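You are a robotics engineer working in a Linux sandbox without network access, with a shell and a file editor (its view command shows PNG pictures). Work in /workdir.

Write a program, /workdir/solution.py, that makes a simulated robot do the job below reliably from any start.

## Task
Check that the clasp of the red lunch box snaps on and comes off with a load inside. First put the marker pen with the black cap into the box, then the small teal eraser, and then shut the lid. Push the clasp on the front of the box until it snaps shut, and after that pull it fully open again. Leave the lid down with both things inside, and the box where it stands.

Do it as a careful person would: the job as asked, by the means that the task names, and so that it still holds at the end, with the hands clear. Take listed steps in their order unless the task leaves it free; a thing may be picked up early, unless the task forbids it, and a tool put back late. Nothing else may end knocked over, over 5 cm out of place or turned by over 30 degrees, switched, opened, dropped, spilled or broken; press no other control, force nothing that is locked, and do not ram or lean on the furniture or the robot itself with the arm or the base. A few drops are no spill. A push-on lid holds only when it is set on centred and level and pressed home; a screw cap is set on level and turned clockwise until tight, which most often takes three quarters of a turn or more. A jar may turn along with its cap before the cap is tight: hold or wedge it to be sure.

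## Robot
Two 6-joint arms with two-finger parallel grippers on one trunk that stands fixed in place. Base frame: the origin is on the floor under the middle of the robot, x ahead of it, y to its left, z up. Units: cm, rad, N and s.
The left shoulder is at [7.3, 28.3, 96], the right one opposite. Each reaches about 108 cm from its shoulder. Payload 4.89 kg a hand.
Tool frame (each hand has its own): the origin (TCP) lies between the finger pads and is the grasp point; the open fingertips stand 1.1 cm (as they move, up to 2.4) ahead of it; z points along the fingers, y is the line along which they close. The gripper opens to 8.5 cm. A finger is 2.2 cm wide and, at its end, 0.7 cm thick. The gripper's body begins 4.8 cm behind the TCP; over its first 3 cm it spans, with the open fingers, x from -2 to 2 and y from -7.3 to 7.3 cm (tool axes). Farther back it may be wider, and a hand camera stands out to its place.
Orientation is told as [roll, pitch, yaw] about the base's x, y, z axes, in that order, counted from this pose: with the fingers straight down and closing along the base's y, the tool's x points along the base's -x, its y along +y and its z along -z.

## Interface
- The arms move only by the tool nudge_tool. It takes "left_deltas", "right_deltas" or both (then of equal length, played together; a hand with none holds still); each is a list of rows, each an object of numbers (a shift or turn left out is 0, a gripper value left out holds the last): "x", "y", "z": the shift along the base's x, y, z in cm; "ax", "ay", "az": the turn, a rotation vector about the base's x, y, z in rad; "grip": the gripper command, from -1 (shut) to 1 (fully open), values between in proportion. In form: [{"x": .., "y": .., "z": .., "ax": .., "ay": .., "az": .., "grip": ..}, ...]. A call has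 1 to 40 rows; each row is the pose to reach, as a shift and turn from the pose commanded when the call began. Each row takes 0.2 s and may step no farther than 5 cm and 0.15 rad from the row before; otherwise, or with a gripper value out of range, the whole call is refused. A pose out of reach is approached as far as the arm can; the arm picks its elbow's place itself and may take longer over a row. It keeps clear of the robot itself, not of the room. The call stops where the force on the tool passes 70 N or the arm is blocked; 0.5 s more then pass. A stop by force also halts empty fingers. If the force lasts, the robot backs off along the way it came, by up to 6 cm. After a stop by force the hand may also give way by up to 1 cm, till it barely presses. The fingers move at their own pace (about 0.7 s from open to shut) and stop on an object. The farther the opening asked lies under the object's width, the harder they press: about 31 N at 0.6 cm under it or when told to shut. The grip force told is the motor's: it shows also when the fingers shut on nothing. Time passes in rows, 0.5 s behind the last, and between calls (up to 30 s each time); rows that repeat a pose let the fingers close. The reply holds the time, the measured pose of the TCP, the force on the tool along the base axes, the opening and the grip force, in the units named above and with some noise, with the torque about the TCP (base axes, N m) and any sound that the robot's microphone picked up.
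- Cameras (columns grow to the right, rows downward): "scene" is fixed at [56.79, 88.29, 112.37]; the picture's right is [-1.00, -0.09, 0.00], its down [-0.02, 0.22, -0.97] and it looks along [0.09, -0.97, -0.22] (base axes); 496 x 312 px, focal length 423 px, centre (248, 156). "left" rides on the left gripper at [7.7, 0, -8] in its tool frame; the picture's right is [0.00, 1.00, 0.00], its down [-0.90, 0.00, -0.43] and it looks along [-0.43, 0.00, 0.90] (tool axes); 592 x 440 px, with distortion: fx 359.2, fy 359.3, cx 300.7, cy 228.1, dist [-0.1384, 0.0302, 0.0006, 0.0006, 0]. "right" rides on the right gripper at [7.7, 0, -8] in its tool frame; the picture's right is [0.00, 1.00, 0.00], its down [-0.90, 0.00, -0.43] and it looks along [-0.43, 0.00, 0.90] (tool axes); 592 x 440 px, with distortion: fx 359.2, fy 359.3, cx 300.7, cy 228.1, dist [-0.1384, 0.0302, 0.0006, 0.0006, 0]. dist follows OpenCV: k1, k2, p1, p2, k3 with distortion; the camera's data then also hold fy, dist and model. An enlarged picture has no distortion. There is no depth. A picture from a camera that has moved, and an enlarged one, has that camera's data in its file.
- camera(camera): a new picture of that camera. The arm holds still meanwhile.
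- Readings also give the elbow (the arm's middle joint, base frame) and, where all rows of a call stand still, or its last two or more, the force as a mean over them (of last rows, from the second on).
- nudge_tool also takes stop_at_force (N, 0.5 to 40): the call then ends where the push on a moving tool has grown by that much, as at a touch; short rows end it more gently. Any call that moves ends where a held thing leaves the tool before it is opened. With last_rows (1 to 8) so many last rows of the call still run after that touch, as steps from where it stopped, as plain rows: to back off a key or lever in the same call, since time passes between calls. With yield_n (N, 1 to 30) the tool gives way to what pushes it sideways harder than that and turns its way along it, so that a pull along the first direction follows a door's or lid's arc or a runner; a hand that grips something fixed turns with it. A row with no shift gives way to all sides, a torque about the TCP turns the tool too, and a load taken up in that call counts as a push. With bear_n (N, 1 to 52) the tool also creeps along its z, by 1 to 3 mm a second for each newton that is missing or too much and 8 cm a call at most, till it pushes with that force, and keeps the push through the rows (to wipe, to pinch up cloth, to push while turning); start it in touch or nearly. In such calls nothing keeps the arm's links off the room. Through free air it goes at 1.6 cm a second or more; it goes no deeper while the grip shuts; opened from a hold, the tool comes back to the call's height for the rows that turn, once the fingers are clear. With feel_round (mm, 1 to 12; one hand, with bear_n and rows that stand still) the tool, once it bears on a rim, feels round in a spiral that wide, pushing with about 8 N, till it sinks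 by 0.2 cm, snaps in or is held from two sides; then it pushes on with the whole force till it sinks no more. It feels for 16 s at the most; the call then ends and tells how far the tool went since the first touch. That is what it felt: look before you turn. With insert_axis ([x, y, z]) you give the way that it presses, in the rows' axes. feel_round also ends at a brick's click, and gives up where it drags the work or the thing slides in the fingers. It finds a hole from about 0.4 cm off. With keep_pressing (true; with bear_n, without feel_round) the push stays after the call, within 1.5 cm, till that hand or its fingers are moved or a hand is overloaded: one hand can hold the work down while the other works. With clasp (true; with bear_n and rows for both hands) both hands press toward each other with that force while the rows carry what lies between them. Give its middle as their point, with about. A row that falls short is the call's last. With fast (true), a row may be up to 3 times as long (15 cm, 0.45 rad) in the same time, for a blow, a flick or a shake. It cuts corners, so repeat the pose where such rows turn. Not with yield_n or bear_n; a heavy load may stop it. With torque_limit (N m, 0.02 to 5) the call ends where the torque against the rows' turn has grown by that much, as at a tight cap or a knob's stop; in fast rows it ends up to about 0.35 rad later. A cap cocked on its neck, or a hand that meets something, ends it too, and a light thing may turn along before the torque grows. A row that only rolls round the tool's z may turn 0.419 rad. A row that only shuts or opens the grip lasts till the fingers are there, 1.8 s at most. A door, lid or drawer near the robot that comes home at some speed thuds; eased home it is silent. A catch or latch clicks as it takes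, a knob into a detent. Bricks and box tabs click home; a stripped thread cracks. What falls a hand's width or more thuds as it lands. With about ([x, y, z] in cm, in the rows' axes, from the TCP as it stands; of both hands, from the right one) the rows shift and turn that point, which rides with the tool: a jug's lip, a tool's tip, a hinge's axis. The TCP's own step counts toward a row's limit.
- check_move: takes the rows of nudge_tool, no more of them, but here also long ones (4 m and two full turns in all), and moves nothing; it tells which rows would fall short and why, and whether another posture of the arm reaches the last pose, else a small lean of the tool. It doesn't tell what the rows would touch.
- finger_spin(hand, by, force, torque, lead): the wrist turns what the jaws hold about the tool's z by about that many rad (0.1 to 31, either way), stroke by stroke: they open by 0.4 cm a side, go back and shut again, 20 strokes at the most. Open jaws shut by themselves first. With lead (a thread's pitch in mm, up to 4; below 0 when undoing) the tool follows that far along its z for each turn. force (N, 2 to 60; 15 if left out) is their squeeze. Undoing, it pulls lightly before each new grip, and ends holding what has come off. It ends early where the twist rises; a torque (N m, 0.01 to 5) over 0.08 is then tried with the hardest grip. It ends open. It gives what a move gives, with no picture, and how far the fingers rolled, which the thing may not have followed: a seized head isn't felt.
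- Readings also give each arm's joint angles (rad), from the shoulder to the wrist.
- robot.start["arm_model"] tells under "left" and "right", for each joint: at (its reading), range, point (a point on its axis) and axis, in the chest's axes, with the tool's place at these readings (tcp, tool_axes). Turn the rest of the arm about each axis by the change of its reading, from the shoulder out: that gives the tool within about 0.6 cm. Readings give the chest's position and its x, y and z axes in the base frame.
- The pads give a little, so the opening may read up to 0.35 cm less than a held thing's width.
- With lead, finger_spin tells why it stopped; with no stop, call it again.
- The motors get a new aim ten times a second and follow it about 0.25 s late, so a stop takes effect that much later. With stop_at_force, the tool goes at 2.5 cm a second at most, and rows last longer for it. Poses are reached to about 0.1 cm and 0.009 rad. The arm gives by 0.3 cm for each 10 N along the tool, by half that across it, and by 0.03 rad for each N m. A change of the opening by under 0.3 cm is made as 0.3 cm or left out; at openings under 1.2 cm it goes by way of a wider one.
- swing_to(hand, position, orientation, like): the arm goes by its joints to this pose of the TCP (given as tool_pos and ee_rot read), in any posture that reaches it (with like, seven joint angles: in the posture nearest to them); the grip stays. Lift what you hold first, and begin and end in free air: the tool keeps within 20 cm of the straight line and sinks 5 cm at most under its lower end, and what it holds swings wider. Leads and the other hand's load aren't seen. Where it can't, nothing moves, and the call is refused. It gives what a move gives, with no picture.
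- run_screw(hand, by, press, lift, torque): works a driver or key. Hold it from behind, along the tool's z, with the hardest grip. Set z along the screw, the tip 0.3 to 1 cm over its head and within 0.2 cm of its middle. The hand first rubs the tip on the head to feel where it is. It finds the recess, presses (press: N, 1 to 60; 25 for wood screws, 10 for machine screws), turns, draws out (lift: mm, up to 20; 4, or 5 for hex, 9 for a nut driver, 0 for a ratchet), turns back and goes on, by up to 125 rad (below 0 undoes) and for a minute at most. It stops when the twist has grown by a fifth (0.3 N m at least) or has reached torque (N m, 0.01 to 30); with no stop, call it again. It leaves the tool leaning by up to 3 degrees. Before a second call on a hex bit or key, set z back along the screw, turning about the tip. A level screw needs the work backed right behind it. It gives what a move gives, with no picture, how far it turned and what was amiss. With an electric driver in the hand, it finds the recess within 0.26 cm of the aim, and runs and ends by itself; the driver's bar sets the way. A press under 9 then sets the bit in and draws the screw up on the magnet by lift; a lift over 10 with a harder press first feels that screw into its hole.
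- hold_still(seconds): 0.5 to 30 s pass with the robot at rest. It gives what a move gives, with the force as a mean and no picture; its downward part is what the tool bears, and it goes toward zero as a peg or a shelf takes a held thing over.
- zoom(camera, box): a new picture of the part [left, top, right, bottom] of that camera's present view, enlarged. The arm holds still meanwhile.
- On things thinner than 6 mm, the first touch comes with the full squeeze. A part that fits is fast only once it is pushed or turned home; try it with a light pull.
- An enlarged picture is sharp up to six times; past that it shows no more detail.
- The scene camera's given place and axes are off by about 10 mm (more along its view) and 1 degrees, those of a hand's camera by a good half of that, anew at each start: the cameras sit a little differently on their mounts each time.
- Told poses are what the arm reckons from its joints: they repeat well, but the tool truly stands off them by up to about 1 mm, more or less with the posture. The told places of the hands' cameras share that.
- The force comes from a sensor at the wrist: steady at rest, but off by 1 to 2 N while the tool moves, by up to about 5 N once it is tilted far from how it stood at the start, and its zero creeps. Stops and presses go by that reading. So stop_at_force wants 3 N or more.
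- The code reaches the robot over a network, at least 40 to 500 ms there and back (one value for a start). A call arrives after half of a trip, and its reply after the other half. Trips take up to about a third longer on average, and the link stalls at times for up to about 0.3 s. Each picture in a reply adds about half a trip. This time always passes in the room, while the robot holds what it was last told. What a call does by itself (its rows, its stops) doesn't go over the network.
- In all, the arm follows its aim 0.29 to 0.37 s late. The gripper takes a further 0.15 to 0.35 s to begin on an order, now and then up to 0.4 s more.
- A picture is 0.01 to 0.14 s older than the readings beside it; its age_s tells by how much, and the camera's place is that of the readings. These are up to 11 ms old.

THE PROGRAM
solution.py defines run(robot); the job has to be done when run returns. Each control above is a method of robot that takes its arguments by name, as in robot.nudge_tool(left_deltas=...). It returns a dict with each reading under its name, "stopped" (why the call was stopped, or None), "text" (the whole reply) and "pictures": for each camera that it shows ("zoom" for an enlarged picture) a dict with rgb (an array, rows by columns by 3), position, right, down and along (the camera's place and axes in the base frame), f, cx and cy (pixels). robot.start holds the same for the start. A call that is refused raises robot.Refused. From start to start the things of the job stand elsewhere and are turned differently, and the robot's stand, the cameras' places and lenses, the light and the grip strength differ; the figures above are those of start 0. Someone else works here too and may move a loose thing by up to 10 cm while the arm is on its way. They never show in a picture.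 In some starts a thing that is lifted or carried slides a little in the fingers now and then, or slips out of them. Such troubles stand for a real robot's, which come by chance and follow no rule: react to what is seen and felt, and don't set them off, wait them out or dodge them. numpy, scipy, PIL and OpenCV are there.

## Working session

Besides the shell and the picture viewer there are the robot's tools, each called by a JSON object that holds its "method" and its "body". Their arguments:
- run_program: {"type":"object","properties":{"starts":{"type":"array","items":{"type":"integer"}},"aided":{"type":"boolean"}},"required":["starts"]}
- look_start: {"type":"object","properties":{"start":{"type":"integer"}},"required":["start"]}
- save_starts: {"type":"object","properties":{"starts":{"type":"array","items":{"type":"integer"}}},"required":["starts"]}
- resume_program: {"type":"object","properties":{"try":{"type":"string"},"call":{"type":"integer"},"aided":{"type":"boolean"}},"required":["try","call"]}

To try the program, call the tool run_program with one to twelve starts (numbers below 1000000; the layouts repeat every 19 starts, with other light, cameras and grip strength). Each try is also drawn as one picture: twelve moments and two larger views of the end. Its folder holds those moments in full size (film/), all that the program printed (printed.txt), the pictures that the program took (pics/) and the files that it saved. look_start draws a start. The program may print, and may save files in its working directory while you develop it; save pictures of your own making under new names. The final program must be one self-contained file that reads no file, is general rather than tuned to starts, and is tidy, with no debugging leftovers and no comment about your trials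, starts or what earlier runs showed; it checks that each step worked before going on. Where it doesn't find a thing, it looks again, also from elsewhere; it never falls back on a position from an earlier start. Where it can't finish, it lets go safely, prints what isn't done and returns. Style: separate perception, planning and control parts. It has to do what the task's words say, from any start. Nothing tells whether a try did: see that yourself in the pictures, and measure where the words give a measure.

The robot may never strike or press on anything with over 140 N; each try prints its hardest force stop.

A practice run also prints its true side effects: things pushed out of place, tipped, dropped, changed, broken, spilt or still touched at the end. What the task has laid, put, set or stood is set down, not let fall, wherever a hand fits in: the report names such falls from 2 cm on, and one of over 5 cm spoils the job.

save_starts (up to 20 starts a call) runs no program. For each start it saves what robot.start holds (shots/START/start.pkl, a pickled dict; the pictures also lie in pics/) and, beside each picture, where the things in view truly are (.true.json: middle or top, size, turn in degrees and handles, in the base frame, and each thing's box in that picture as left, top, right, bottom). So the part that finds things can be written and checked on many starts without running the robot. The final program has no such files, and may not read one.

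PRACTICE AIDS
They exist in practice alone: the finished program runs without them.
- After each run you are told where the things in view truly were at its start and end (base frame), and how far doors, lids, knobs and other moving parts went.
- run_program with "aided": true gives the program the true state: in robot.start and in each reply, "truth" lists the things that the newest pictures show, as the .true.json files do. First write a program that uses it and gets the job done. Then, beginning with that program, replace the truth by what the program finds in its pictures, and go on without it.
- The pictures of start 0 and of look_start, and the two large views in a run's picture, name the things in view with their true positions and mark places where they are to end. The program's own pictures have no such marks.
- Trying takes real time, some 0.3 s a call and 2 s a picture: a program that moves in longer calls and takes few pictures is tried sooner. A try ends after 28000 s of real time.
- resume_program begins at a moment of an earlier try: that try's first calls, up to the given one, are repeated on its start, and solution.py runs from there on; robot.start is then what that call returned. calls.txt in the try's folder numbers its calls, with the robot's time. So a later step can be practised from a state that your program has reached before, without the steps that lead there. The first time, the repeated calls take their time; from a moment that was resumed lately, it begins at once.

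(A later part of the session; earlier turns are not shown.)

```bash
cd /workdir && cut -c1-230 runs/009_start4/log.txt | sed 's/np.float64//g; s/array//g' | awk 'NR<=125'
```

```text
start  mar=([78.4, -22.1, 76.9], 8.0, 0) lun=([70.0, 15.0, 78.1], -90.0, 0) era=([66.6, -26.2, 76.6], 91.0, 0) lid=105.0 clasp=70.1
1 t2 move<survey_table<survey l 5 [57.66, 40.29, 112.68] F [-0.4, -0.4, 0.0] w 8.52 
2 camera left 
3 t4 move<survey_table<survey r 5 [60.7, -19.32, 116.5] F [0.0, -0.3, -0.2] w 8.52 
4 camera right 
   * find_table (76.46,) 0.7s
   * spot_box (('err', ([-0.04, -0.33,  0.51,  0.  ])),) 0.3s
5 t7 move<travel<rest l 5 [43.94, 41.99, 114.0] F [0.4, -0.4, -0.1] w 8.52 
6 t10 move<views_of<survey r 11 [72.68, -20.05, 106.85] F [-0.3, -0.2, -0.1] w 8.52 
7 camera right 
8 t14 move<views_of<survey r 14 [60.3, -16.85, 103.83] F [0.2, -0.8, -0.2] w 8.52 
9 camera right 
10 t17 move<views_of<survey r 14 [72.71, -13.53, 106.8] F [-0.3, -0.3, 0.3] w 8.52 
11 camera right 
   * calibrate ((([-0.21,  0.51,  0.9 ,  0.  ,  0.01, -0.  ]), 75.94040233643909),) 1.1s
12 t22 move<travel<rest r 13 [43.97, -41.98, 114.01] F [0.0, 0.0, -0.2] w 8.52 
13 t26 move<views_of<survey l 13 [72.7, 13.52, 106.86] F [-0.3, -0.2, 0.1] w 8.52 
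14 camera left 
15 t29 move<views_of<survey l 14 [60.25, 16.8, 103.88] F [0.5, 0.3, 0.0] w 8.52 
16 camera left 
17 t33 move<views_of<survey l 14 [72.75, 20.06, 106.93] F [-0.2, -0.3, -0.2] w 8.52 
18 camera left 
   * calibrate ((([ 0.18, -0.1 ,  0.39,  0.  ,  0.  , -0.  ]), 75.97149553824664),) 1.0s
   * measure_box ('v011r', ('err', ([ 0.06,  0.02,  0.11, -0.22]))) 0.5s
   * find_item ('v018l', 'marker pen', ('err', ([-0.06, -0.21, -0.04]), 1.5), 1.81) 0.6s
   * find_item ('v000r', 'marker pen', ('err', ([ 0.5 ,  0.03, -0.04]), 0.2), 1.89) 0.7s
   * find_item ('v004r', 'marker pen', ('err', ([ 0.35,  0.02, -0.04]), 0.7), 1.88) 0.7s
   * find_item ('v007r', 'marker pen', ('err', ([ 0.24,  0.08, -0.04]), 0.7), 1.95) 0.5s
   * find_item ('v009r', 'marker pen', ('err', ([ 0.66,  0.06, -0.04]), 0.5), 1.9) 0.1s
   * find_item ('v011r', 'marker pen', ('err', ([ 0.1 , -0.08, -0.04]), 0.7), 1.87) 0.4s
   * find_item ('v000r', 'eraser', ('err', ([ 0.28, -0.23, -0.04]), -1.0), 1.98) 0.0s
   * find_item ('v004r', 'eraser', ('err', ([ 0.19, -0.14, -0.04]), -1.0), 1.99) 0.0s
   * find_item ('v007r', 'eraser', ('err', ([ 0.04, -0.03, -0.04]), 0.1), 1.94) 0.0s
   * find_item ('v009r', 'eraser', ('err', ([ 0.26, -0.21, -0.04]), -1.0), 1.99) 0.0s
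   * find_item ('v011r', 'eraser', ('err', ([ 0.09, -0.29, -0.04]), -0.5), 1.94) 0.0s
   * plan_transfer (('right', ([0., 0., 9.]), ([ 0.,  0., 90.]), ([ 2.  , -0.  ,  1.15]), (1.1)),) 0.4s
19 t44 move<travel<rest l 12 [43.9, 41.99, 113.96] F [0.5, -0.6, -0.2] w 8.52 
20 t47 move<travel<pick_up r 15 [78.65, -21.98, 88.55] F [-0.2, -0.2, 0.3] w 4.4 
21 camera right 
   * find_item ('v021r', 'marker pen', ('err', ([ 0.3 ,  0.04, -0.04]), 0.2), 1.98) 0.1s
22 t49 move<pick_up<put_in r 3 [78.66, -22.1, 85.51] F [0.1, -0.1, 0.6] w 4.4 
23 t55 feel<pick_up<put_in r 30 [78.74, -22.07, 78.18] F [-0.3, 0.2, 0.8] w 4.4  stopped in row 26 (right hand): the force on the tool changed by as much as was asked; the commanded pose now lies on the row's line, as far along as
24 t56 move<pick_up<put_in r 4 [78.67, -22.07, 78.58] F [0.0, 0.1, -0.1] w 4.4 
25 t58 set_opening<pick_up<put_in r 1 [78.67, -22.07, 78.58] F [0.0, -0.1, -0.3] w 1.63 g 43.1  mar=([78.4, -22.2, 76.9], 8.0, 2)
26 t60 move<pick_up<put_in r 4 [78.64, -22.1, 81.56] F [-0.1, 0.0, -0.2] w 1.63 g 42.5  mar=([78.4, -22.2, 79.9], 8.0, 2)
27 t66 move<lay_down<put_in r 29 [72.04, 14.98, 84.77] F [-0.6, 0.2, -0.3] w 1.63 g 42.5  mar=([72.2, 14.8, 83.1], 90.0, 1)
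28 camera right 
   * measure_box ('v028r', ('err', ([0.03, 0.07, 0.17, 0.  ]))) 0.1s
29 t68 move<lay_down<put_in r 2 [72.03, 14.99, 84.78] F [-0.7, 0.1, -0.1] w 1.63 g 42.5 
30 t73 feel<lay_down<put_in r 24 [71.99, 15.05, 79.01] F [-0.2, 0.2, 1.1] w 1.63 g 42.8  mar=([72.1, 14.8, 77.3], 90.0, 1) lun=([70.0, 15.0, 78.2], -90.0, 0) stopped in row 20 (right hand): the force on the tool changed by as much
31 t74 set_opening<let_go<lay_down r 1 [71.99, 15.05, 79.01] F [-0.1, 0.3, 0.4] w 2.92  mar=([72.1, 14.8, 77.3], 90.0, 0)
32 t77 move<let_go<lay_down r 7 [72.02, 15.07, 85.0] F [-0.1, -0.2, -0.4] w 2.92 
33 t79 move<travel<lay_down r 7 [71.95, 15.04, 90.01] F [-0.2, 0.1, 0.1] w 4.44 
34 camera right 
   * find_item ('v034r', 'marker pen', ('err', ([-0.06,  0.41, -0.43]), 0.0), 1.69) 0.2s
   * plan_transfer (('right', ([ 0.,  0., 90.]), ([ 0.,  0., 90.]), ([-2.3 ,  0.  ,  0.85]), (0.4)),) 0.1s
35 t83 move<travel<pick_up r 13 [66.76, -26.35, 88.57] F [0.2, 0.0, 0.4] w 4.44 
36 camera right 
   * find_item ('v036r', 'eraser', ('err', ([ 0.14,  0.22, -0.03]), 0.1), 2.0) 0.0s
37 t84 move<pick_up<put_in r 3 [66.7, -25.96, 85.57] F [0.2, -0.1, 0.5] w 4.44 
38 t90 feel<pick_up<put_in r 30 [66.71, -25.96, 78.19] F [0.0, 0.0, 1.1] w 4.44  stopped in row 27 (right hand): the force on the tool changed by as much as was asked; the commanded pose now lies on the row's line, as far along as
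39 t92 move<pick_up<put_in r 4 [66.71, -25.97, 78.57] F [0.3, 0.2, -0.1] w 4.44 
40 t94 set_opening<pick_up<put_in r 1 [66.76, -25.97, 78.6] F [0.0, 0.0, 0.3] w 2.19 g 42.8  era=([66.7, -26.2, 76.6], 91.0, 0)
41 t95 move<pick_up<put_in r 4 [66.73, -25.97, 81.6] F [0.2, 0.1, -0.6] w 2.19 g 43.0  era=([66.7, -26.2, 79.6], 91.0, 0)
42 t101 move<lay_down<put_in r 25 [67.78, 15.01, 84.82] F [0.0, -0.3, 0.2] w 2.19 g 43.4  era=([67.7, 14.8, 82.8], 90.0, 1)
43 camera right 
   * measure_box ('v043r', ('err', ([ 0.12, -0.03, -0.17,  0.  ]))) 0.2s
44 t102 move<lay_down<put_in r 2 [67.86, 14.9, 84.8] F [-0.1, 0.0, 0.1] w 2.19 g 43.1  era=([67.8, 14.7, 82.8], 90.0, 1)
45 t107 feel<lay_down<put_in r 24 [67.91, 14.94, 79.04] F [-0.3, -0.1, 1.3] w 2.19 g 43.1  lun=([70.0, 15.0, 78.1], -90.0, 0) era=([67.9, 14.7, 77.0], 90.0, 0) stopped in row 20 (right hand): the force on the tool changed by as mu
46 t108 set_opening<let_go<lay_down r 1 [67.91, 14.94, 79.04] F [-0.2, 0.0, 0.5] w 3.37 
47 t111 move<let_go<lay_down r 7 [67.89, 14.92, 85.02] F [-0.1, 0.1, -0.1] w 3.37 
48 t112 move<travel<lay_down r 3 [67.9, 14.83, 89.99] F [0.1, -0.2, -0.2] w 4.35 
49 camera right 
   * find_item ('v049r', 'eraser', ('err', ([ 0.01,  0.39, -0.41]), -0.6), 1.98) 0.0s
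50 t117 move<travel<rest r 20 [43.95, -41.97, 113.99] F [0.2, 0.4, 0.1] w 4.35 
51 t120 move<views_of<inspect_box l 12 [66.04, 14.95, 104.16] F [-0.4, 0.0, 0.1] w 8.52 
52 camera left 
   * measure_box ('v052l', ('err', ([ 0.02,  0.02, -0.09, -4.92]))) 0.1s
   * find_item ('v052l', 'marker pen', ('err', ([ 0.21, -0.03, -0.41]), -0.5), 1.85) 0.3s
   * find_item ('v052l', 'eraser', ('err', ([ 0.33,  0.07, -0.41]), -0.5), 1.97) 0.0s
53 t125 move<travel<shut_lid l 15 [81.3, 14.94, 98.87] F [-0.6, -0.6, 0.0] w 6.04 
54 t127 move<shut_lid l 5 [81.33, 14.94, 93.4] F [-0.4, -0.7, 0.1] w 6.04 
55 t132 lead<shut_lid l 24 [64.62, 15.02, 85.26] F [0.1, 1.1, -0.6] w 6.04  lun=([70.0, 15.0, 78.2], -90.0, 0) lid=8.9 clasp=70.2
56 t135 lead<shut_lid l 9 [62.64, 15.04, 85.62] F [0.4, 0.8, 0.5] w 6.04  lun=([70.0, 15.0, 78.1], -90.0, 0) lid=-0.0 heard: click
57 t136 move<shut_lid l 4 [59.62, 14.95, 93.55] F [0.4, 0.8, -1.1] w 6.04 
58 t141 move<travel<rest l 17 [46.95, 36.78, 110.1] F [-0.2, -0.1, -0.2] w 6.04 
59 t142 move<travel<rest l 5 [43.93, 41.96, 113.96] F [0.5, -0.8, 0.0] w 6.04 
60 t147 move<views_of<inspect_box r 19 [65.95, 14.99, 104.13] F [-0.3, -0.3, 0.0] w 8.52 
61 camera right 
   * measure_box ('v061r', ('err', ([0.07, 0.03, 0.52, 0.  ]))) 0.1s
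62 t150 move<travel<hold_box r 8 [52.93, 14.87, 83.68] F [0.6, -0.9, -0.2] w 0.0 g 34.4 
63 t154 move<travel<hold_box l 15 [70.01, 14.96, 88.78] F [-0.1, -0.3, 0.1] w 0.0 g 34.3 
64 t157 feel<hold_box<snap_clasp l 20 [70.01, 14.97, 85.83] F [0.6, 0.0, 0.8] w 0.0 g 33.0  lun=([70.0, 15.0, 78.2], -90.0, 0) stopped in row 14 (left hand): the force on the tool changed by as much as was asked; the commanded pos
65 t159 lead<press_down<hold_box l 5 [70.0, 14.97, 85.81] F [-3.2, 1.3, 15.2] w 0.0 g 33.1 
66 t161 lead<press_down<hold_box l 5 [70.0, 14.97, 85.8] F [-6.9, 2.4, 29.5] w 0.0 g 32.4  clasp=70.3
67 t162 lead<press_down<hold_box l 4 [70.0, 14.97, 85.79] F [-8.8, 3.4, 38.0] w 0.0 g 33.1 
68 t164 lead<press_down<hold_box l 3 [70.01, 14.97, 85.79] F [-10.0, 3.5, 42.3] w 0.0 g 32.7 
69 t165 lead<press_down<hold_box l 3 [70.01, 14.97, 85.79] F [-11.0, 4.0, 46.3] w 0.0 g 32.7 
70 t168 move<snap_clasp r 5 [56.43, 14.89, 79.76] F [0.2, -0.9, -0.5] w 0.0 g 34.7 oF [-10.8, 3.8, 46.7]  clasp=70.4
71 t172 lead<snap_clasp r 18 [59.35, 14.96, 82.23] F [-2.3, -0.2, -0.8] w 0.0 g 33.0 oF [-10.1, 3.7, 46.2]  clasp=6.8
72 t174 lead<snap_clasp r 3 [59.4, 14.97, 82.23] F [-6.7, -2.4, -0.7] w 0.0 g 33.2 oF [-9.8, 3.6, 45.8]  clasp=6.1
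73 t175 lead<snap_clasp r 3 [59.5, 14.99, 82.17] F [-10.3, -2.0, -0.8] w 0.0 g 33.0 oF [-9.2, 3.3, 45.7]  clasp=5.6
74 t176 lead<snap_clasp r 3 [59.64, 15.0, 82.15] F [-11.8, -2.4, -1.0] w 0.0 g 33.2 oF [-7.0, 3.0, 44.8]  mar=([72.2, 14.8, 77.3], 90.0, 0) lun=([70.1, 15.0, 78.1], -90.0, 0) era=([68.0, 14.7, 77.0], 90.0, 0) clasp=5.3
75 t178 lead<snap_clasp r 3 [59.73, 15.0, 82.14] F [-13.6, -3.0, -1.0] w 0.0 g 33.2 oF [-5.1, 2.7, 44.5]  mar=([72.3, 14.8, 77.3], 90.0, 0) lun=([70.2, 15.0, 78.1], -90.0, 0) era=([68.1, 14.7, 77.0], 90.0, 0) clasp=5.1
76 t179 lead<snap_clasp r 3 [59.85, 15.02, 82.15] F [-16.0, -2.7, -0.7] w 0.0 g 32.8 oF [-2.5, 2.3, 43.8]  mar=([72.4, 14.8, 77.3], 90.0, 0) lun=([70.3, 15.0, 78.1], -90.0, 0) era=([68.2, 14.7, 77.0], 90.0, 0) clasp=4.8
77 t180 lead<snap_clasp r 3 [59.96, 15.06, 82.11] F [-18.0, -2.5, -0.8] w 0.0 g 32.5 oF [-0.3, 2.1, 43.2]  mar=([72.5, 14.8, 77.3], 90.0, 0) lun=([70.4, 15.0, 78.1], -90.0, 0) era=([68.3, 14.7, 77.0], 90.0, 0) clasp=4.5
78 t182 lead<snap_clasp r 3 [60.32, 15.01, 82.15] F [-14.5, -2.0, -0.6] w 0.0 g 32.6 oF [1.9, 1.7, 42.9]  mar=([72.6, 14.8, 77.3], 90.0, 0) lun=([70.5, 15.0, 78.1], -90.0, 0) clasp=-0.0 heard: click
79 t184 move<snap_clasp r 9 [57.9, 14.93, 82.22] F [0.7, -0.9, -0.8] w 0.0 g 35.1 oF [1.2, 1.4, 43.4] 
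80 t186 move<feel_clasp<pull_off r 2 [58.4, 14.94, 81.64] F [0.4, -0.9, -0.6] w 0.0 g 34.7 oF [1.0, 1.3, 43.4] 
81 t190 feel<feel_clasp<pull_off r 30 [60.4, 14.88, 81.51] F [-0.4, -1.1, 0.1] w 0.0 g 34.7  lun=([70.5, 14.9, 78.2], -90.0, 0) era=([68.4, 14.7, 77.0], 90.0, 0) stopped in row 21 (right hand): the force on the tool changed by as 
82 t194 move<feel_clasp<pull_off r 7 [58.53, 14.94, 83.2] F [0.5, -0.8, -0.9] w 0.0 g 34.8 
83 t195 set_opening<pull_off<<genexpr> r 1 [58.51, 14.94, 83.2] F [0.2, -0.7, -0.9] w 4.0  lun=([70.6, 14.9, 78.2], -90.0, 0)
84 t197 move<pull_off<<genexpr> r 5 [60.29, 14.97, 83.07] F [-0.3, -1.0, -0.6] w 4.0 
85 t198 set_opening<pull_off<<genexpr> r 1 [60.27, 14.97, 83.09] F [-1.1, -2.0, -0.5] w 2.99 g 42.5  lun=([70.6, 15.0, 78.2], -90.0, 0)
86 t200 lead<pull_off<<genexpr> r 4 [60.21, 14.96, 83.07] F [4.0, -1.2, -0.7] w 2.99 g 42.7  lun=([70.5, 14.9, 78.2], -90.0, 0) clasp=0.1
87 t202 lead<pull_off<<genexpr> r 4 [60.11, 14.98, 83.08] F [4.7, -1.4, 0.5] w 2.99 g 42.6  mar=([72.5, 14.8, 77.3], 90.0, 0) lun=([70.4, 14.9, 78.2], -90.0, 0) era=([68.2, 14.7, 77.0], 90.0, 0)
88 t203 lead<pull_off<<genexpr> r 4 [59.89, 14.98, 83.07] F [6.1, -1.2, 2.1] w 2.99 g 42.6  mar=([72.3, 14.8, 77.3], 90.0, 0) lun=([70.2, 15.0, 78.2], -90.0, 0) era=([68.1, 14.7, 77.0], 90.0, 0)
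89 t205 lead<pull_off<<genexpr> r 4 [59.74, 14.99, 83.04] F [6.0, -1.2, 2.4] w 2.99 g 42.8  mar=([72.2, 14.8, 77.3], 90.0, 0) lun=([70.1, 15.0, 78.2], -90.0, 0) era=([67.9, 14.7, 77.0], 90.0, 0)
90 t206 lead<pull_off<<genexpr> r 4 [59.61, 14.97, 83.03] F [6.0, -1.4, 3.6] w 2.99 g 43.0  mar=([72.0, 14.8, 77.3], 90.0, 0) lun=([69.9, 15.0, 78.2], -90.0, 0) era=([67.8, 14.7, 77.0], 90.0, 0)
91 t208 lead<pull_off<<genexpr> r 4 [59.45, 14.93, 83.03] F [6.9, -0.7, 3.7] w 2.99 g 42.7  mar=([71.9, 14.8, 77.3], 90.0, 0) lun=([69.8, 15.0, 78.2], -90.0, 0) era=([67.6, 14.7, 77.0], 90.0, 0)
92 t210 lead<pull_off<<genexpr> r 4 [59.24, 14.98, 83.0] F [7.6, -1.2, 5.2] w 2.99 g 43.4  mar=([71.7, 14.8, 77.3], 90.0, 0) lun=([69.6, 15.0, 78.2], -90.0, 0) era=([67.4, 14.7, 77.0], 90.0, 0) clasp=0.2
93 t211 lead<pull_off<<genexpr> r 4 [59.02, 14.94, 82.97] F [6.2, -2.0, 5.1] w 2.99 g 42.2  mar=([71.5, 14.8, 77.3], 90.0, 0) lun=([69.4, 15.0, 78.2], -90.0, 0) era=([67.2, 14.7, 77.0], 90.0, 0) clasp=0.1
94 t213 lead<pull_off<<genexpr> r 4 [58.98, 14.95, 82.96] F [9.1, -1.9, 6.9] w 2.99 g 42.5  mar=([71.4, 14.8, 77.3], 90.0, 0) lun=([69.3, 15.0, 78.2], -90.0, 0) clasp=0.2
95 t214 lead<pull_off<<genexpr> r 4 [58.64, 14.98, 82.94] F [6.7, -1.0, 6.1] w 2.99 g 42.5  mar=([71.1, 14.8, 77.3], 90.0, 0) lun=([69.0, 15.0, 78.2], -90.0, 0) era=([66.9, 14.7, 77.0], 90.0, 0) clasp=0.1
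96 t216 lead<pull_off<<genexpr> r 4 [58.48, 14.98, 82.91] F [7.8, -0.1, 8.3] w 2.99 g 43.1  mar=([71.0, 14.8, 77.3], 90.0, 0) lun=([68.9, 15.0, 78.2], -90.0, 0) era=([66.8, 14.7, 77.0], 90.0, 0) clasp=0.2
```

View /workdir/runs/009_start2/film.png

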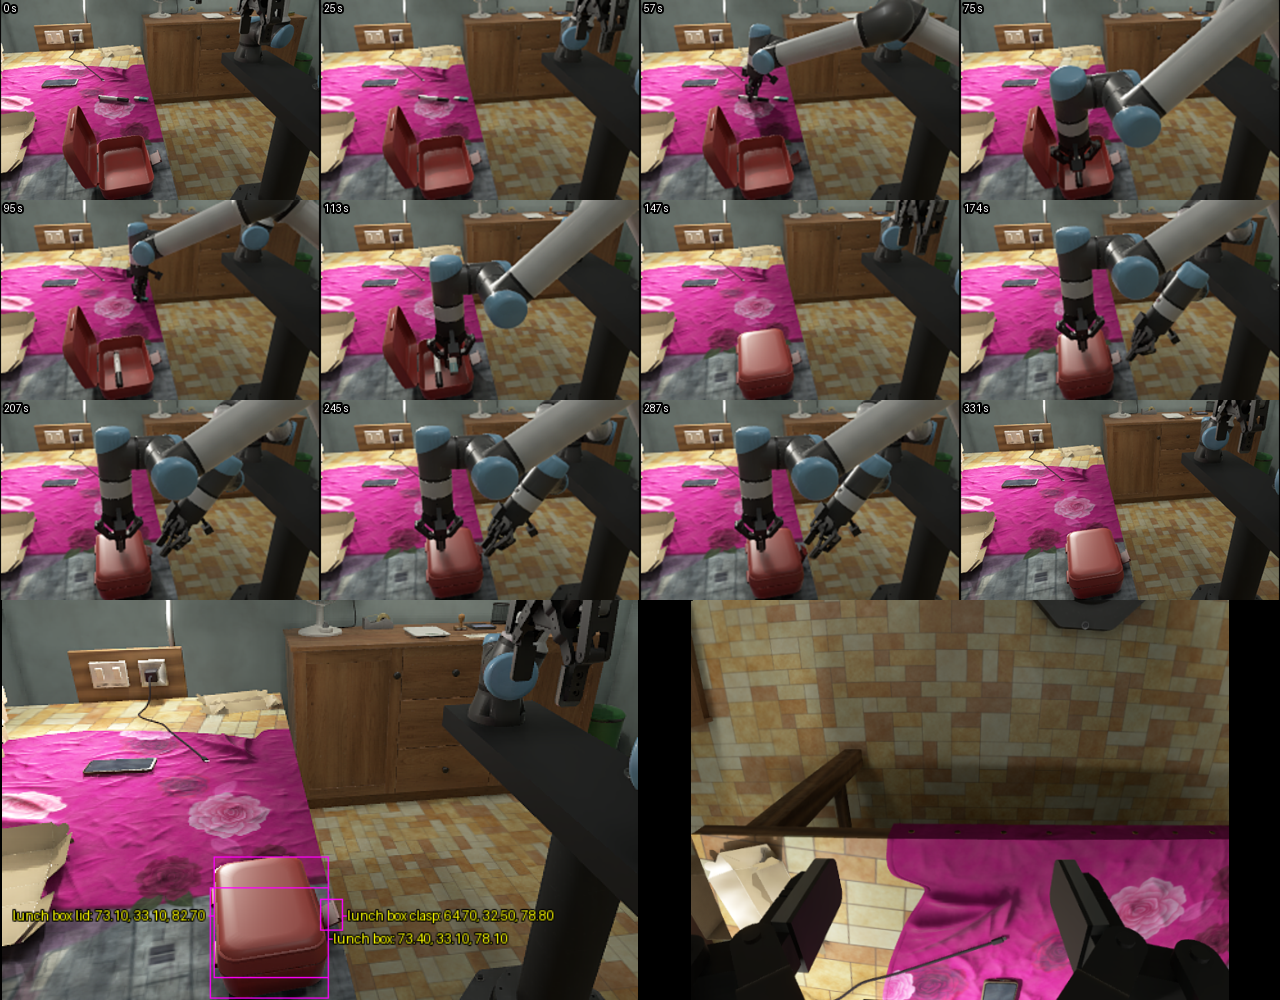

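```bash
cd /workdir && wc -l src/*.py dev/*.py && cat src/1_geometry.py && cat src/4_control.py
```

```text
  209 src/1_geometry.py
  380 src/2_perception.py
  309 src/3_planning.py
  113 src/4_control.py
  407 src/5_job.py
   49 dev/calib0.py
   31 dev/calib1.py
   72 dev/hooks.py
   16 dev/items0.py
   15 dev/lib.py
   91 dev/shape.py
   22 dev/t_ev.py
   10 dev/t_m.py
   17 dev/t_perc.py
   16 dev/t_plan.py
 1757 total
"""Try the clasp of the red lunch box with a load inside.

The robot puts the marker pen and then the eraser into the box, eases the lid down, pushes the clasp until it
snaps and pulls it fully open again.  While one hand works the clasp, the other holds the box still.

Units are cm, rad and N.  A pose is [x, y, z, roll, pitch, yaw] of a hand's TCP in the base frame.  Box
coordinates are u (from the clasp to the hinge), v (to the left) and z (up), from the middle of its foot.
"""
import heapq
import itertools
from dataclasses import dataclass, replace

import cv2
import numpy as np
from numpy import radians as deg
from numpy.linalg import norm
from scipy.ndimage import map_coordinates
from scipy.optimize import least_squares, minimize
from scipy.spatial.transform import Rotation


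class Trouble(Exception):
    """A step that did not work; the text says why."""


# ======================================================================================================
# Geometry: the shapes of the hand and of the things
# ======================================================================================================

FINGERS_DOWN = np.diag([-1.0, 1.0, -1.0])
UP = np.array([0.0, 0.0, 1.0])
FULL_OPENING = 8.5
FINGER_HALF_WIDTH = 1.1
CAMERA_PLACE = np.array([7.7, 0.0, -8.0])

BOX_HALF = np.array([6.9, 10.5])
BOX_CORNER = 2.4
BOX_FLOOR = 0.25
BOX_RIM = 4.3
BOX_TOP = 7.4
LID_HINGE = np.array([7.1, 0.0, 4.4])
LID_LENGTH = 14.0
LID_OPEN = deg(105)
CLASP_HINGE = np.array([-7.1, 0.0, 2.8])
CLASP_OPEN = deg(80)
CLASP_WIDTH = 4.4
TAB_WIDTH = 3.0
TAB_HEIGHT = 5.8
CLASP_FACE = -7.8


def turn(x=0.0, y=0.0, z=0.0):
    """The rotation about the fixed x, y and z axes, in that order."""
    return Rotation.from_euler("xyz", [x, y, z]).as_matrix()


def wrap(angle, period=2 * np.pi):
    return (angle + period / 2) % period - period / 2


def axes_of(pose):
    """The tool's axes, as columns, of one pose or of many."""
    return Rotation.from_euler("xyz", pose[..., 3:]).as_matrix() @ FINGERS_DOWN


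def pose_of(position, axes):
    return np.r_[position, Rotation.from_matrix(axes @ FINGERS_DOWN).as_euler("xyz")]


def shifted(pose, shift):
    return np.r_[pose[:3] + shift, pose[3:]]


def backed(pose, distance):
    """The pose drawn back along the fingers."""
    return shifted(pose, -distance * axes_of(pose)[:, 2])


def carried(pose, old, new, spin):
    """The pose moved along with a thing that went from old to new and turned by spin."""
    return np.r_[new + turn(z=spin) @ (pose[:3] - old), pose[3:5], pose[5] + spin]


def between(start, goal, step, angle):
    """Evenly spaced poses after start up to goal, no farther apart than step and angle."""
    change = goal - start
    count = max(1, int(np.ceil(max(norm(change[:3]) / step, np.abs(change[3:]).sum() / angle) - 1e-6)))
    return start + np.outer(np.arange(1, count + 1) / count, change)


def fingertip(opening):
    """How far the fingertips stand ahead of the TCP."""
    return float(np.interp(opening, [0, 2, 3, 4.4, 6, 7, 8.5], [2.4, 2.4, 2.36, 2.2, 1.9, 1.63, 1.1]))


def lowest_finger_corner(pose, opening):
    corners = block((-FINGER_HALF_WIDTH, FINGER_HALF_WIDTH), (-opening / 2 - 0.7, opening / 2 + 0.7),
                    (fingertip(opening),))
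    return pose[2] + (corners @ axes_of(pose)[2]).min()


def block(*spans):
    return np.array(list(itertools.product(*spans)), float)


def rounded_tray(*layers):
    """Corner points of a tray with the box's outline; a layer is (inset, height)."""
    arc = np.linspace(0, np.pi / 2, 5)
    points = []
    for inset, height in layers:
        quarter = BOX_HALF - BOX_CORNER + (BOX_CORNER - inset) * np.c_[np.cos(arc), np.sin(arc)]
        points += [np.c_[quarter * signs, np.full(len(arc), height)] for signs in block((1, -1), (1, -1))]
    return np.vstack(points)


BASE_SHAPE = rounded_tray((0, 4.25), (0.84, 0.4), (1.4, 0))
LID_SHAPES = [rounded_tray((0, 4.55), (0.3, 6.85), (0.8, 7.2), (1.4, BOX_TOP)),
              block((-7.38, -6.5), (-3.5, 3.5), (4.7, 5.6))]
CLASP_SHAPES = [block((-7.83, -7.0), (-2.15, 2.15), (2.6, 5.85)), block((-8.3, -7.5), (-1.5, 1.5), (5.6, 5.9))]


def swing(points, hinge, angle):
    return (points - hinge) @ turn(y=angle).T + hinge


def outline_distance(points):
    """Signed level distance of points in box coordinates from the box's outline."""
    over = np.abs(points[..., :2]) - BOX_HALF + BOX_CORNER
    return norm(np.maximum(over, 0), axis=-1) + np.minimum(over.max(axis=-1), 0) - BOX_CORNER


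def tray_distance(points, floor, rim, taper):
    """Distance of points in box coordinates from the walls and the floor of one half of the box."""
    rise = (points[..., 2] - floor) / (rim - floor)
    side = outline_distance(points) + taper * (1 - np.clip(rise, 0, 1))
    beyond = np.maximum(np.abs(rise - 0.5) - 0.5, 0) * abs(rim - floor)
    wall = np.hypot(np.maximum(np.abs(side + 0.1) - 0.1, 0), beyond)
    return wall, np.hypot(np.maximum(side, 0), points[..., 2] - floor)


@dataclass(frozen=True)
class Box:
    """Where the lunch box stands, and how far its lid and its clasp are open."""
    x: float
    y: float
    table: float
    yaw: float
    lid: float
    clasp: float

    @property
    def axes(self):
        return turn(z=self.yaw)

    def place(self, points):
        return np.asarray(points, float) @ self.axes.T + [self.x, self.y, self.table]

    def local(self, points):
        return (np.asarray(points, float) - [self.x, self.y, self.table]) @ self.axes

    def bodies(self):
        """The box as convex bodies, each given by its corner points."""
        return [self.place(shape) for shape in
                [BASE_SHAPE] + [swing(shape, LID_HINGE, self.lid) for shape in LID_SHAPES]
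                + [swing(shape, CLASP_HINGE, -self.clasp) for shape in CLASP_SHAPES]]

    def distance(self, points):
        """Distance from the walls, the lid and the clasp."""
        local = self.local(points)
        wall, _ = tray_distance(local, 0, BOX_RIM, 0.9)
        lid = np.minimum(*tray_distance(swing(local, LID_HINGE, -self.lid), BOX_TOP, LID_HINGE[2], 0.4))
        clasp = np.abs(swing(local, CLASP_HINGE, self.clasp) - [-7.7, 0, 4.3]) - [0.7, CLASP_WIDTH / 2, 1.7]
        return np.minimum(np.minimum(wall, lid), norm(np.maximum(clasp, 0), axis=-1))

    def holds(self, item):
        return bool(outline_distance(self.local(item.ends())).max() < -0.3)


@dataclass(frozen=True)
class Kind:
    """A thing to be put in: its size, its width where it is gripped, and the u at which it should lie."""
    name: str
    length: float
    width: float
    height: float
    waist: float
    berth: float


MARKER = Kind("marker pen", 13.5, 2.0, 1.8, 1.7, 2.0)
ERASER = Kind("eraser", 6.2, 2.2, 1.2, 2.2, -2.3)


@dataclass(frozen=True, eq=False)
class Item:
    """A thing as it lies."""
    kind: Kind
    centre: np.ndarray
    yaw: float

    def ends(self):
        half = turn(z=self.yaw)[:, 0] * (self.kind.length - self.kind.width) / 2
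        return np.array([self.centre - half, self.centre + half])

    def distance(self, points):
        half = np.array([self.kind.length, self.kind.width, self.kind.height]) / 2
        return norm(np.maximum(np.abs((points - self.centre) @ turn(z=self.yaw)) - half, 0), axis=-1)


# ======================================================================================================
# Control: moving a hand, feeling and looking
# ======================================================================================================

class Link:
    """The connection to the robot, its latest readings and the clicks heard so far."""

    def __init__(self, robot):
        self.robot, self.reading, self.clicks = robot, robot.start, 0

    def nudge(self, **arguments):
        try:
            self.reading = self.robot.nudge_tool(**arguments)
        except self.robot.Refused as refusal:
            raise Trouble(f"a move was refused ({refusal})") from refusal
        self.clicks += any("click" in line for line in self.reading["text"].splitlines() if "heard" in line)
        return self.reading

    def picture(self, camera):
        return self.robot.camera(camera=camera)["pictures"][camera]


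class Hand:
    """One arm with its gripper and camera.  It keeps track of the pose that was last commanded."""
    ROW_TURN = 0.12
    CALL_TURN = 2.0
    CALL_ROWS = 40

    def __init__(self, link, side):
        self.link, self.side = link, side
        self.arm = Arm(link.robot.start, side)
        self.mount = np.zeros(6)
        self.pose, self.opening = self.measured(), self.width
        self.pose_is_sure = True

    def measured(self):
        reading = self.link.reading
        return self.arm.unwound(np.r_[reading[self.side + "_tool_pos"], reading[self.side + "_ee_rot"]])

    @property
    def width(self):
        return float(self.link.reading[self.side + "_grip_width"])

    @property
    def force(self):
        return np.array(self.link.reading[self.side + "_wrist_force"], float)

    def view(self, picture):
        view = View(picture, self.measured(), self.width)
        view.set_mount(self.mount)
        return view

    def look(self):
        return self.view(self.link.picture(self.side))

    def row(self, pose):
        spin = Rotation.from_matrix(axes_of(pose) @ axes_of(self.pose).T).as_rotvec()
        row = dict(zip(("x", "y", "z", "ax", "ay", "az"), np.r_[pose[:3] - self.pose[:3], spin].tolist()))
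        return dict(row, grip=float(np.clip(2 * self.opening / FULL_OPENING - 1, -1, 1)))

    def play(self, poses, **options):
        """Run through the poses, one a row; False if the hand was stopped or fell short."""
        poses = list(poses)
        while poses:
            turned = np.abs(np.array(poses[:self.CALL_ROWS])[:, 3:] - self.pose[3:]).sum(axis=1)
            count = int(np.argmax(np.r_[turned, np.inf] > self.CALL_TURN))
            reading = self.link.nudge(**{self.side + "_deltas": [self.row(pose) for pose in poses[:count]]}, **options)
            self.pose, poses = poses[count - 1], poses[count:]
            if reading["stopped"] or "out of reach" in reading["text"]:
                self.pose, self.pose_is_sure = self.measured(), False
                return False
        return True

    def trace(self, goals, step, pause=0):
        """The rows along straight lines through the goals, with pause more rows at each."""
        poses = [self.pose]
        for goal in goals:
            poses += [*between(poses[-1], goal, step, self.ROW_TURN), *[goal] * pause]
        return poses[1:]

    def move(self, *goals, step=3.0):
        """Go through free air by way of the goals; False if the hand did not get there."""
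        arrived = self.play(self.trace(goals, step, pause=1 if self.pose_is_sure else 2))
        if arrived and not self.pose_is_sure:
            self.pose, self.pose_is_sure = self.measured(), True
        return arrived

    def lead(self, goals, step):
        """Follow a path without a pause, in touch with something; False if the hand was stopped."""
        return self.play(self.trace(goals, step) + [goals[-1]] * 2)

    def feel(self, goal, force=4.0, slow_for=1.5):
        """Go toward the goal, the last part slowly; True if something was touched on the way."""
        distance = norm(goal[:3] - self.pose[:3])
        nearly = goal + (self.pose - goal) * min(1.0, slow_for / max(distance, 1e-6))
        poses = np.vstack([between(self.pose, nearly, 0.5, 0.05), between(nearly, goal, 0.12, 0.05)])
        return not self.play(poses, stop_at_force=force)

    def set_opening(self, opening):
        if abs(opening - self.opening) > 0.05:
            self.opening = opening
            self.play([self.pose])

    def press_down(self, force, unloaded):
        """From a touch, bear down until the force has grown that much over the unloaded reading."""
        for _ in range(10):
            missing = force - (self.force - unloaded)[2]
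            if missing < 2:
                return True
            self.lead([shifted(self.pose, -np.clip(missing / 35, 0.2, 0.7) * UP)], 0.25)
        return False
```

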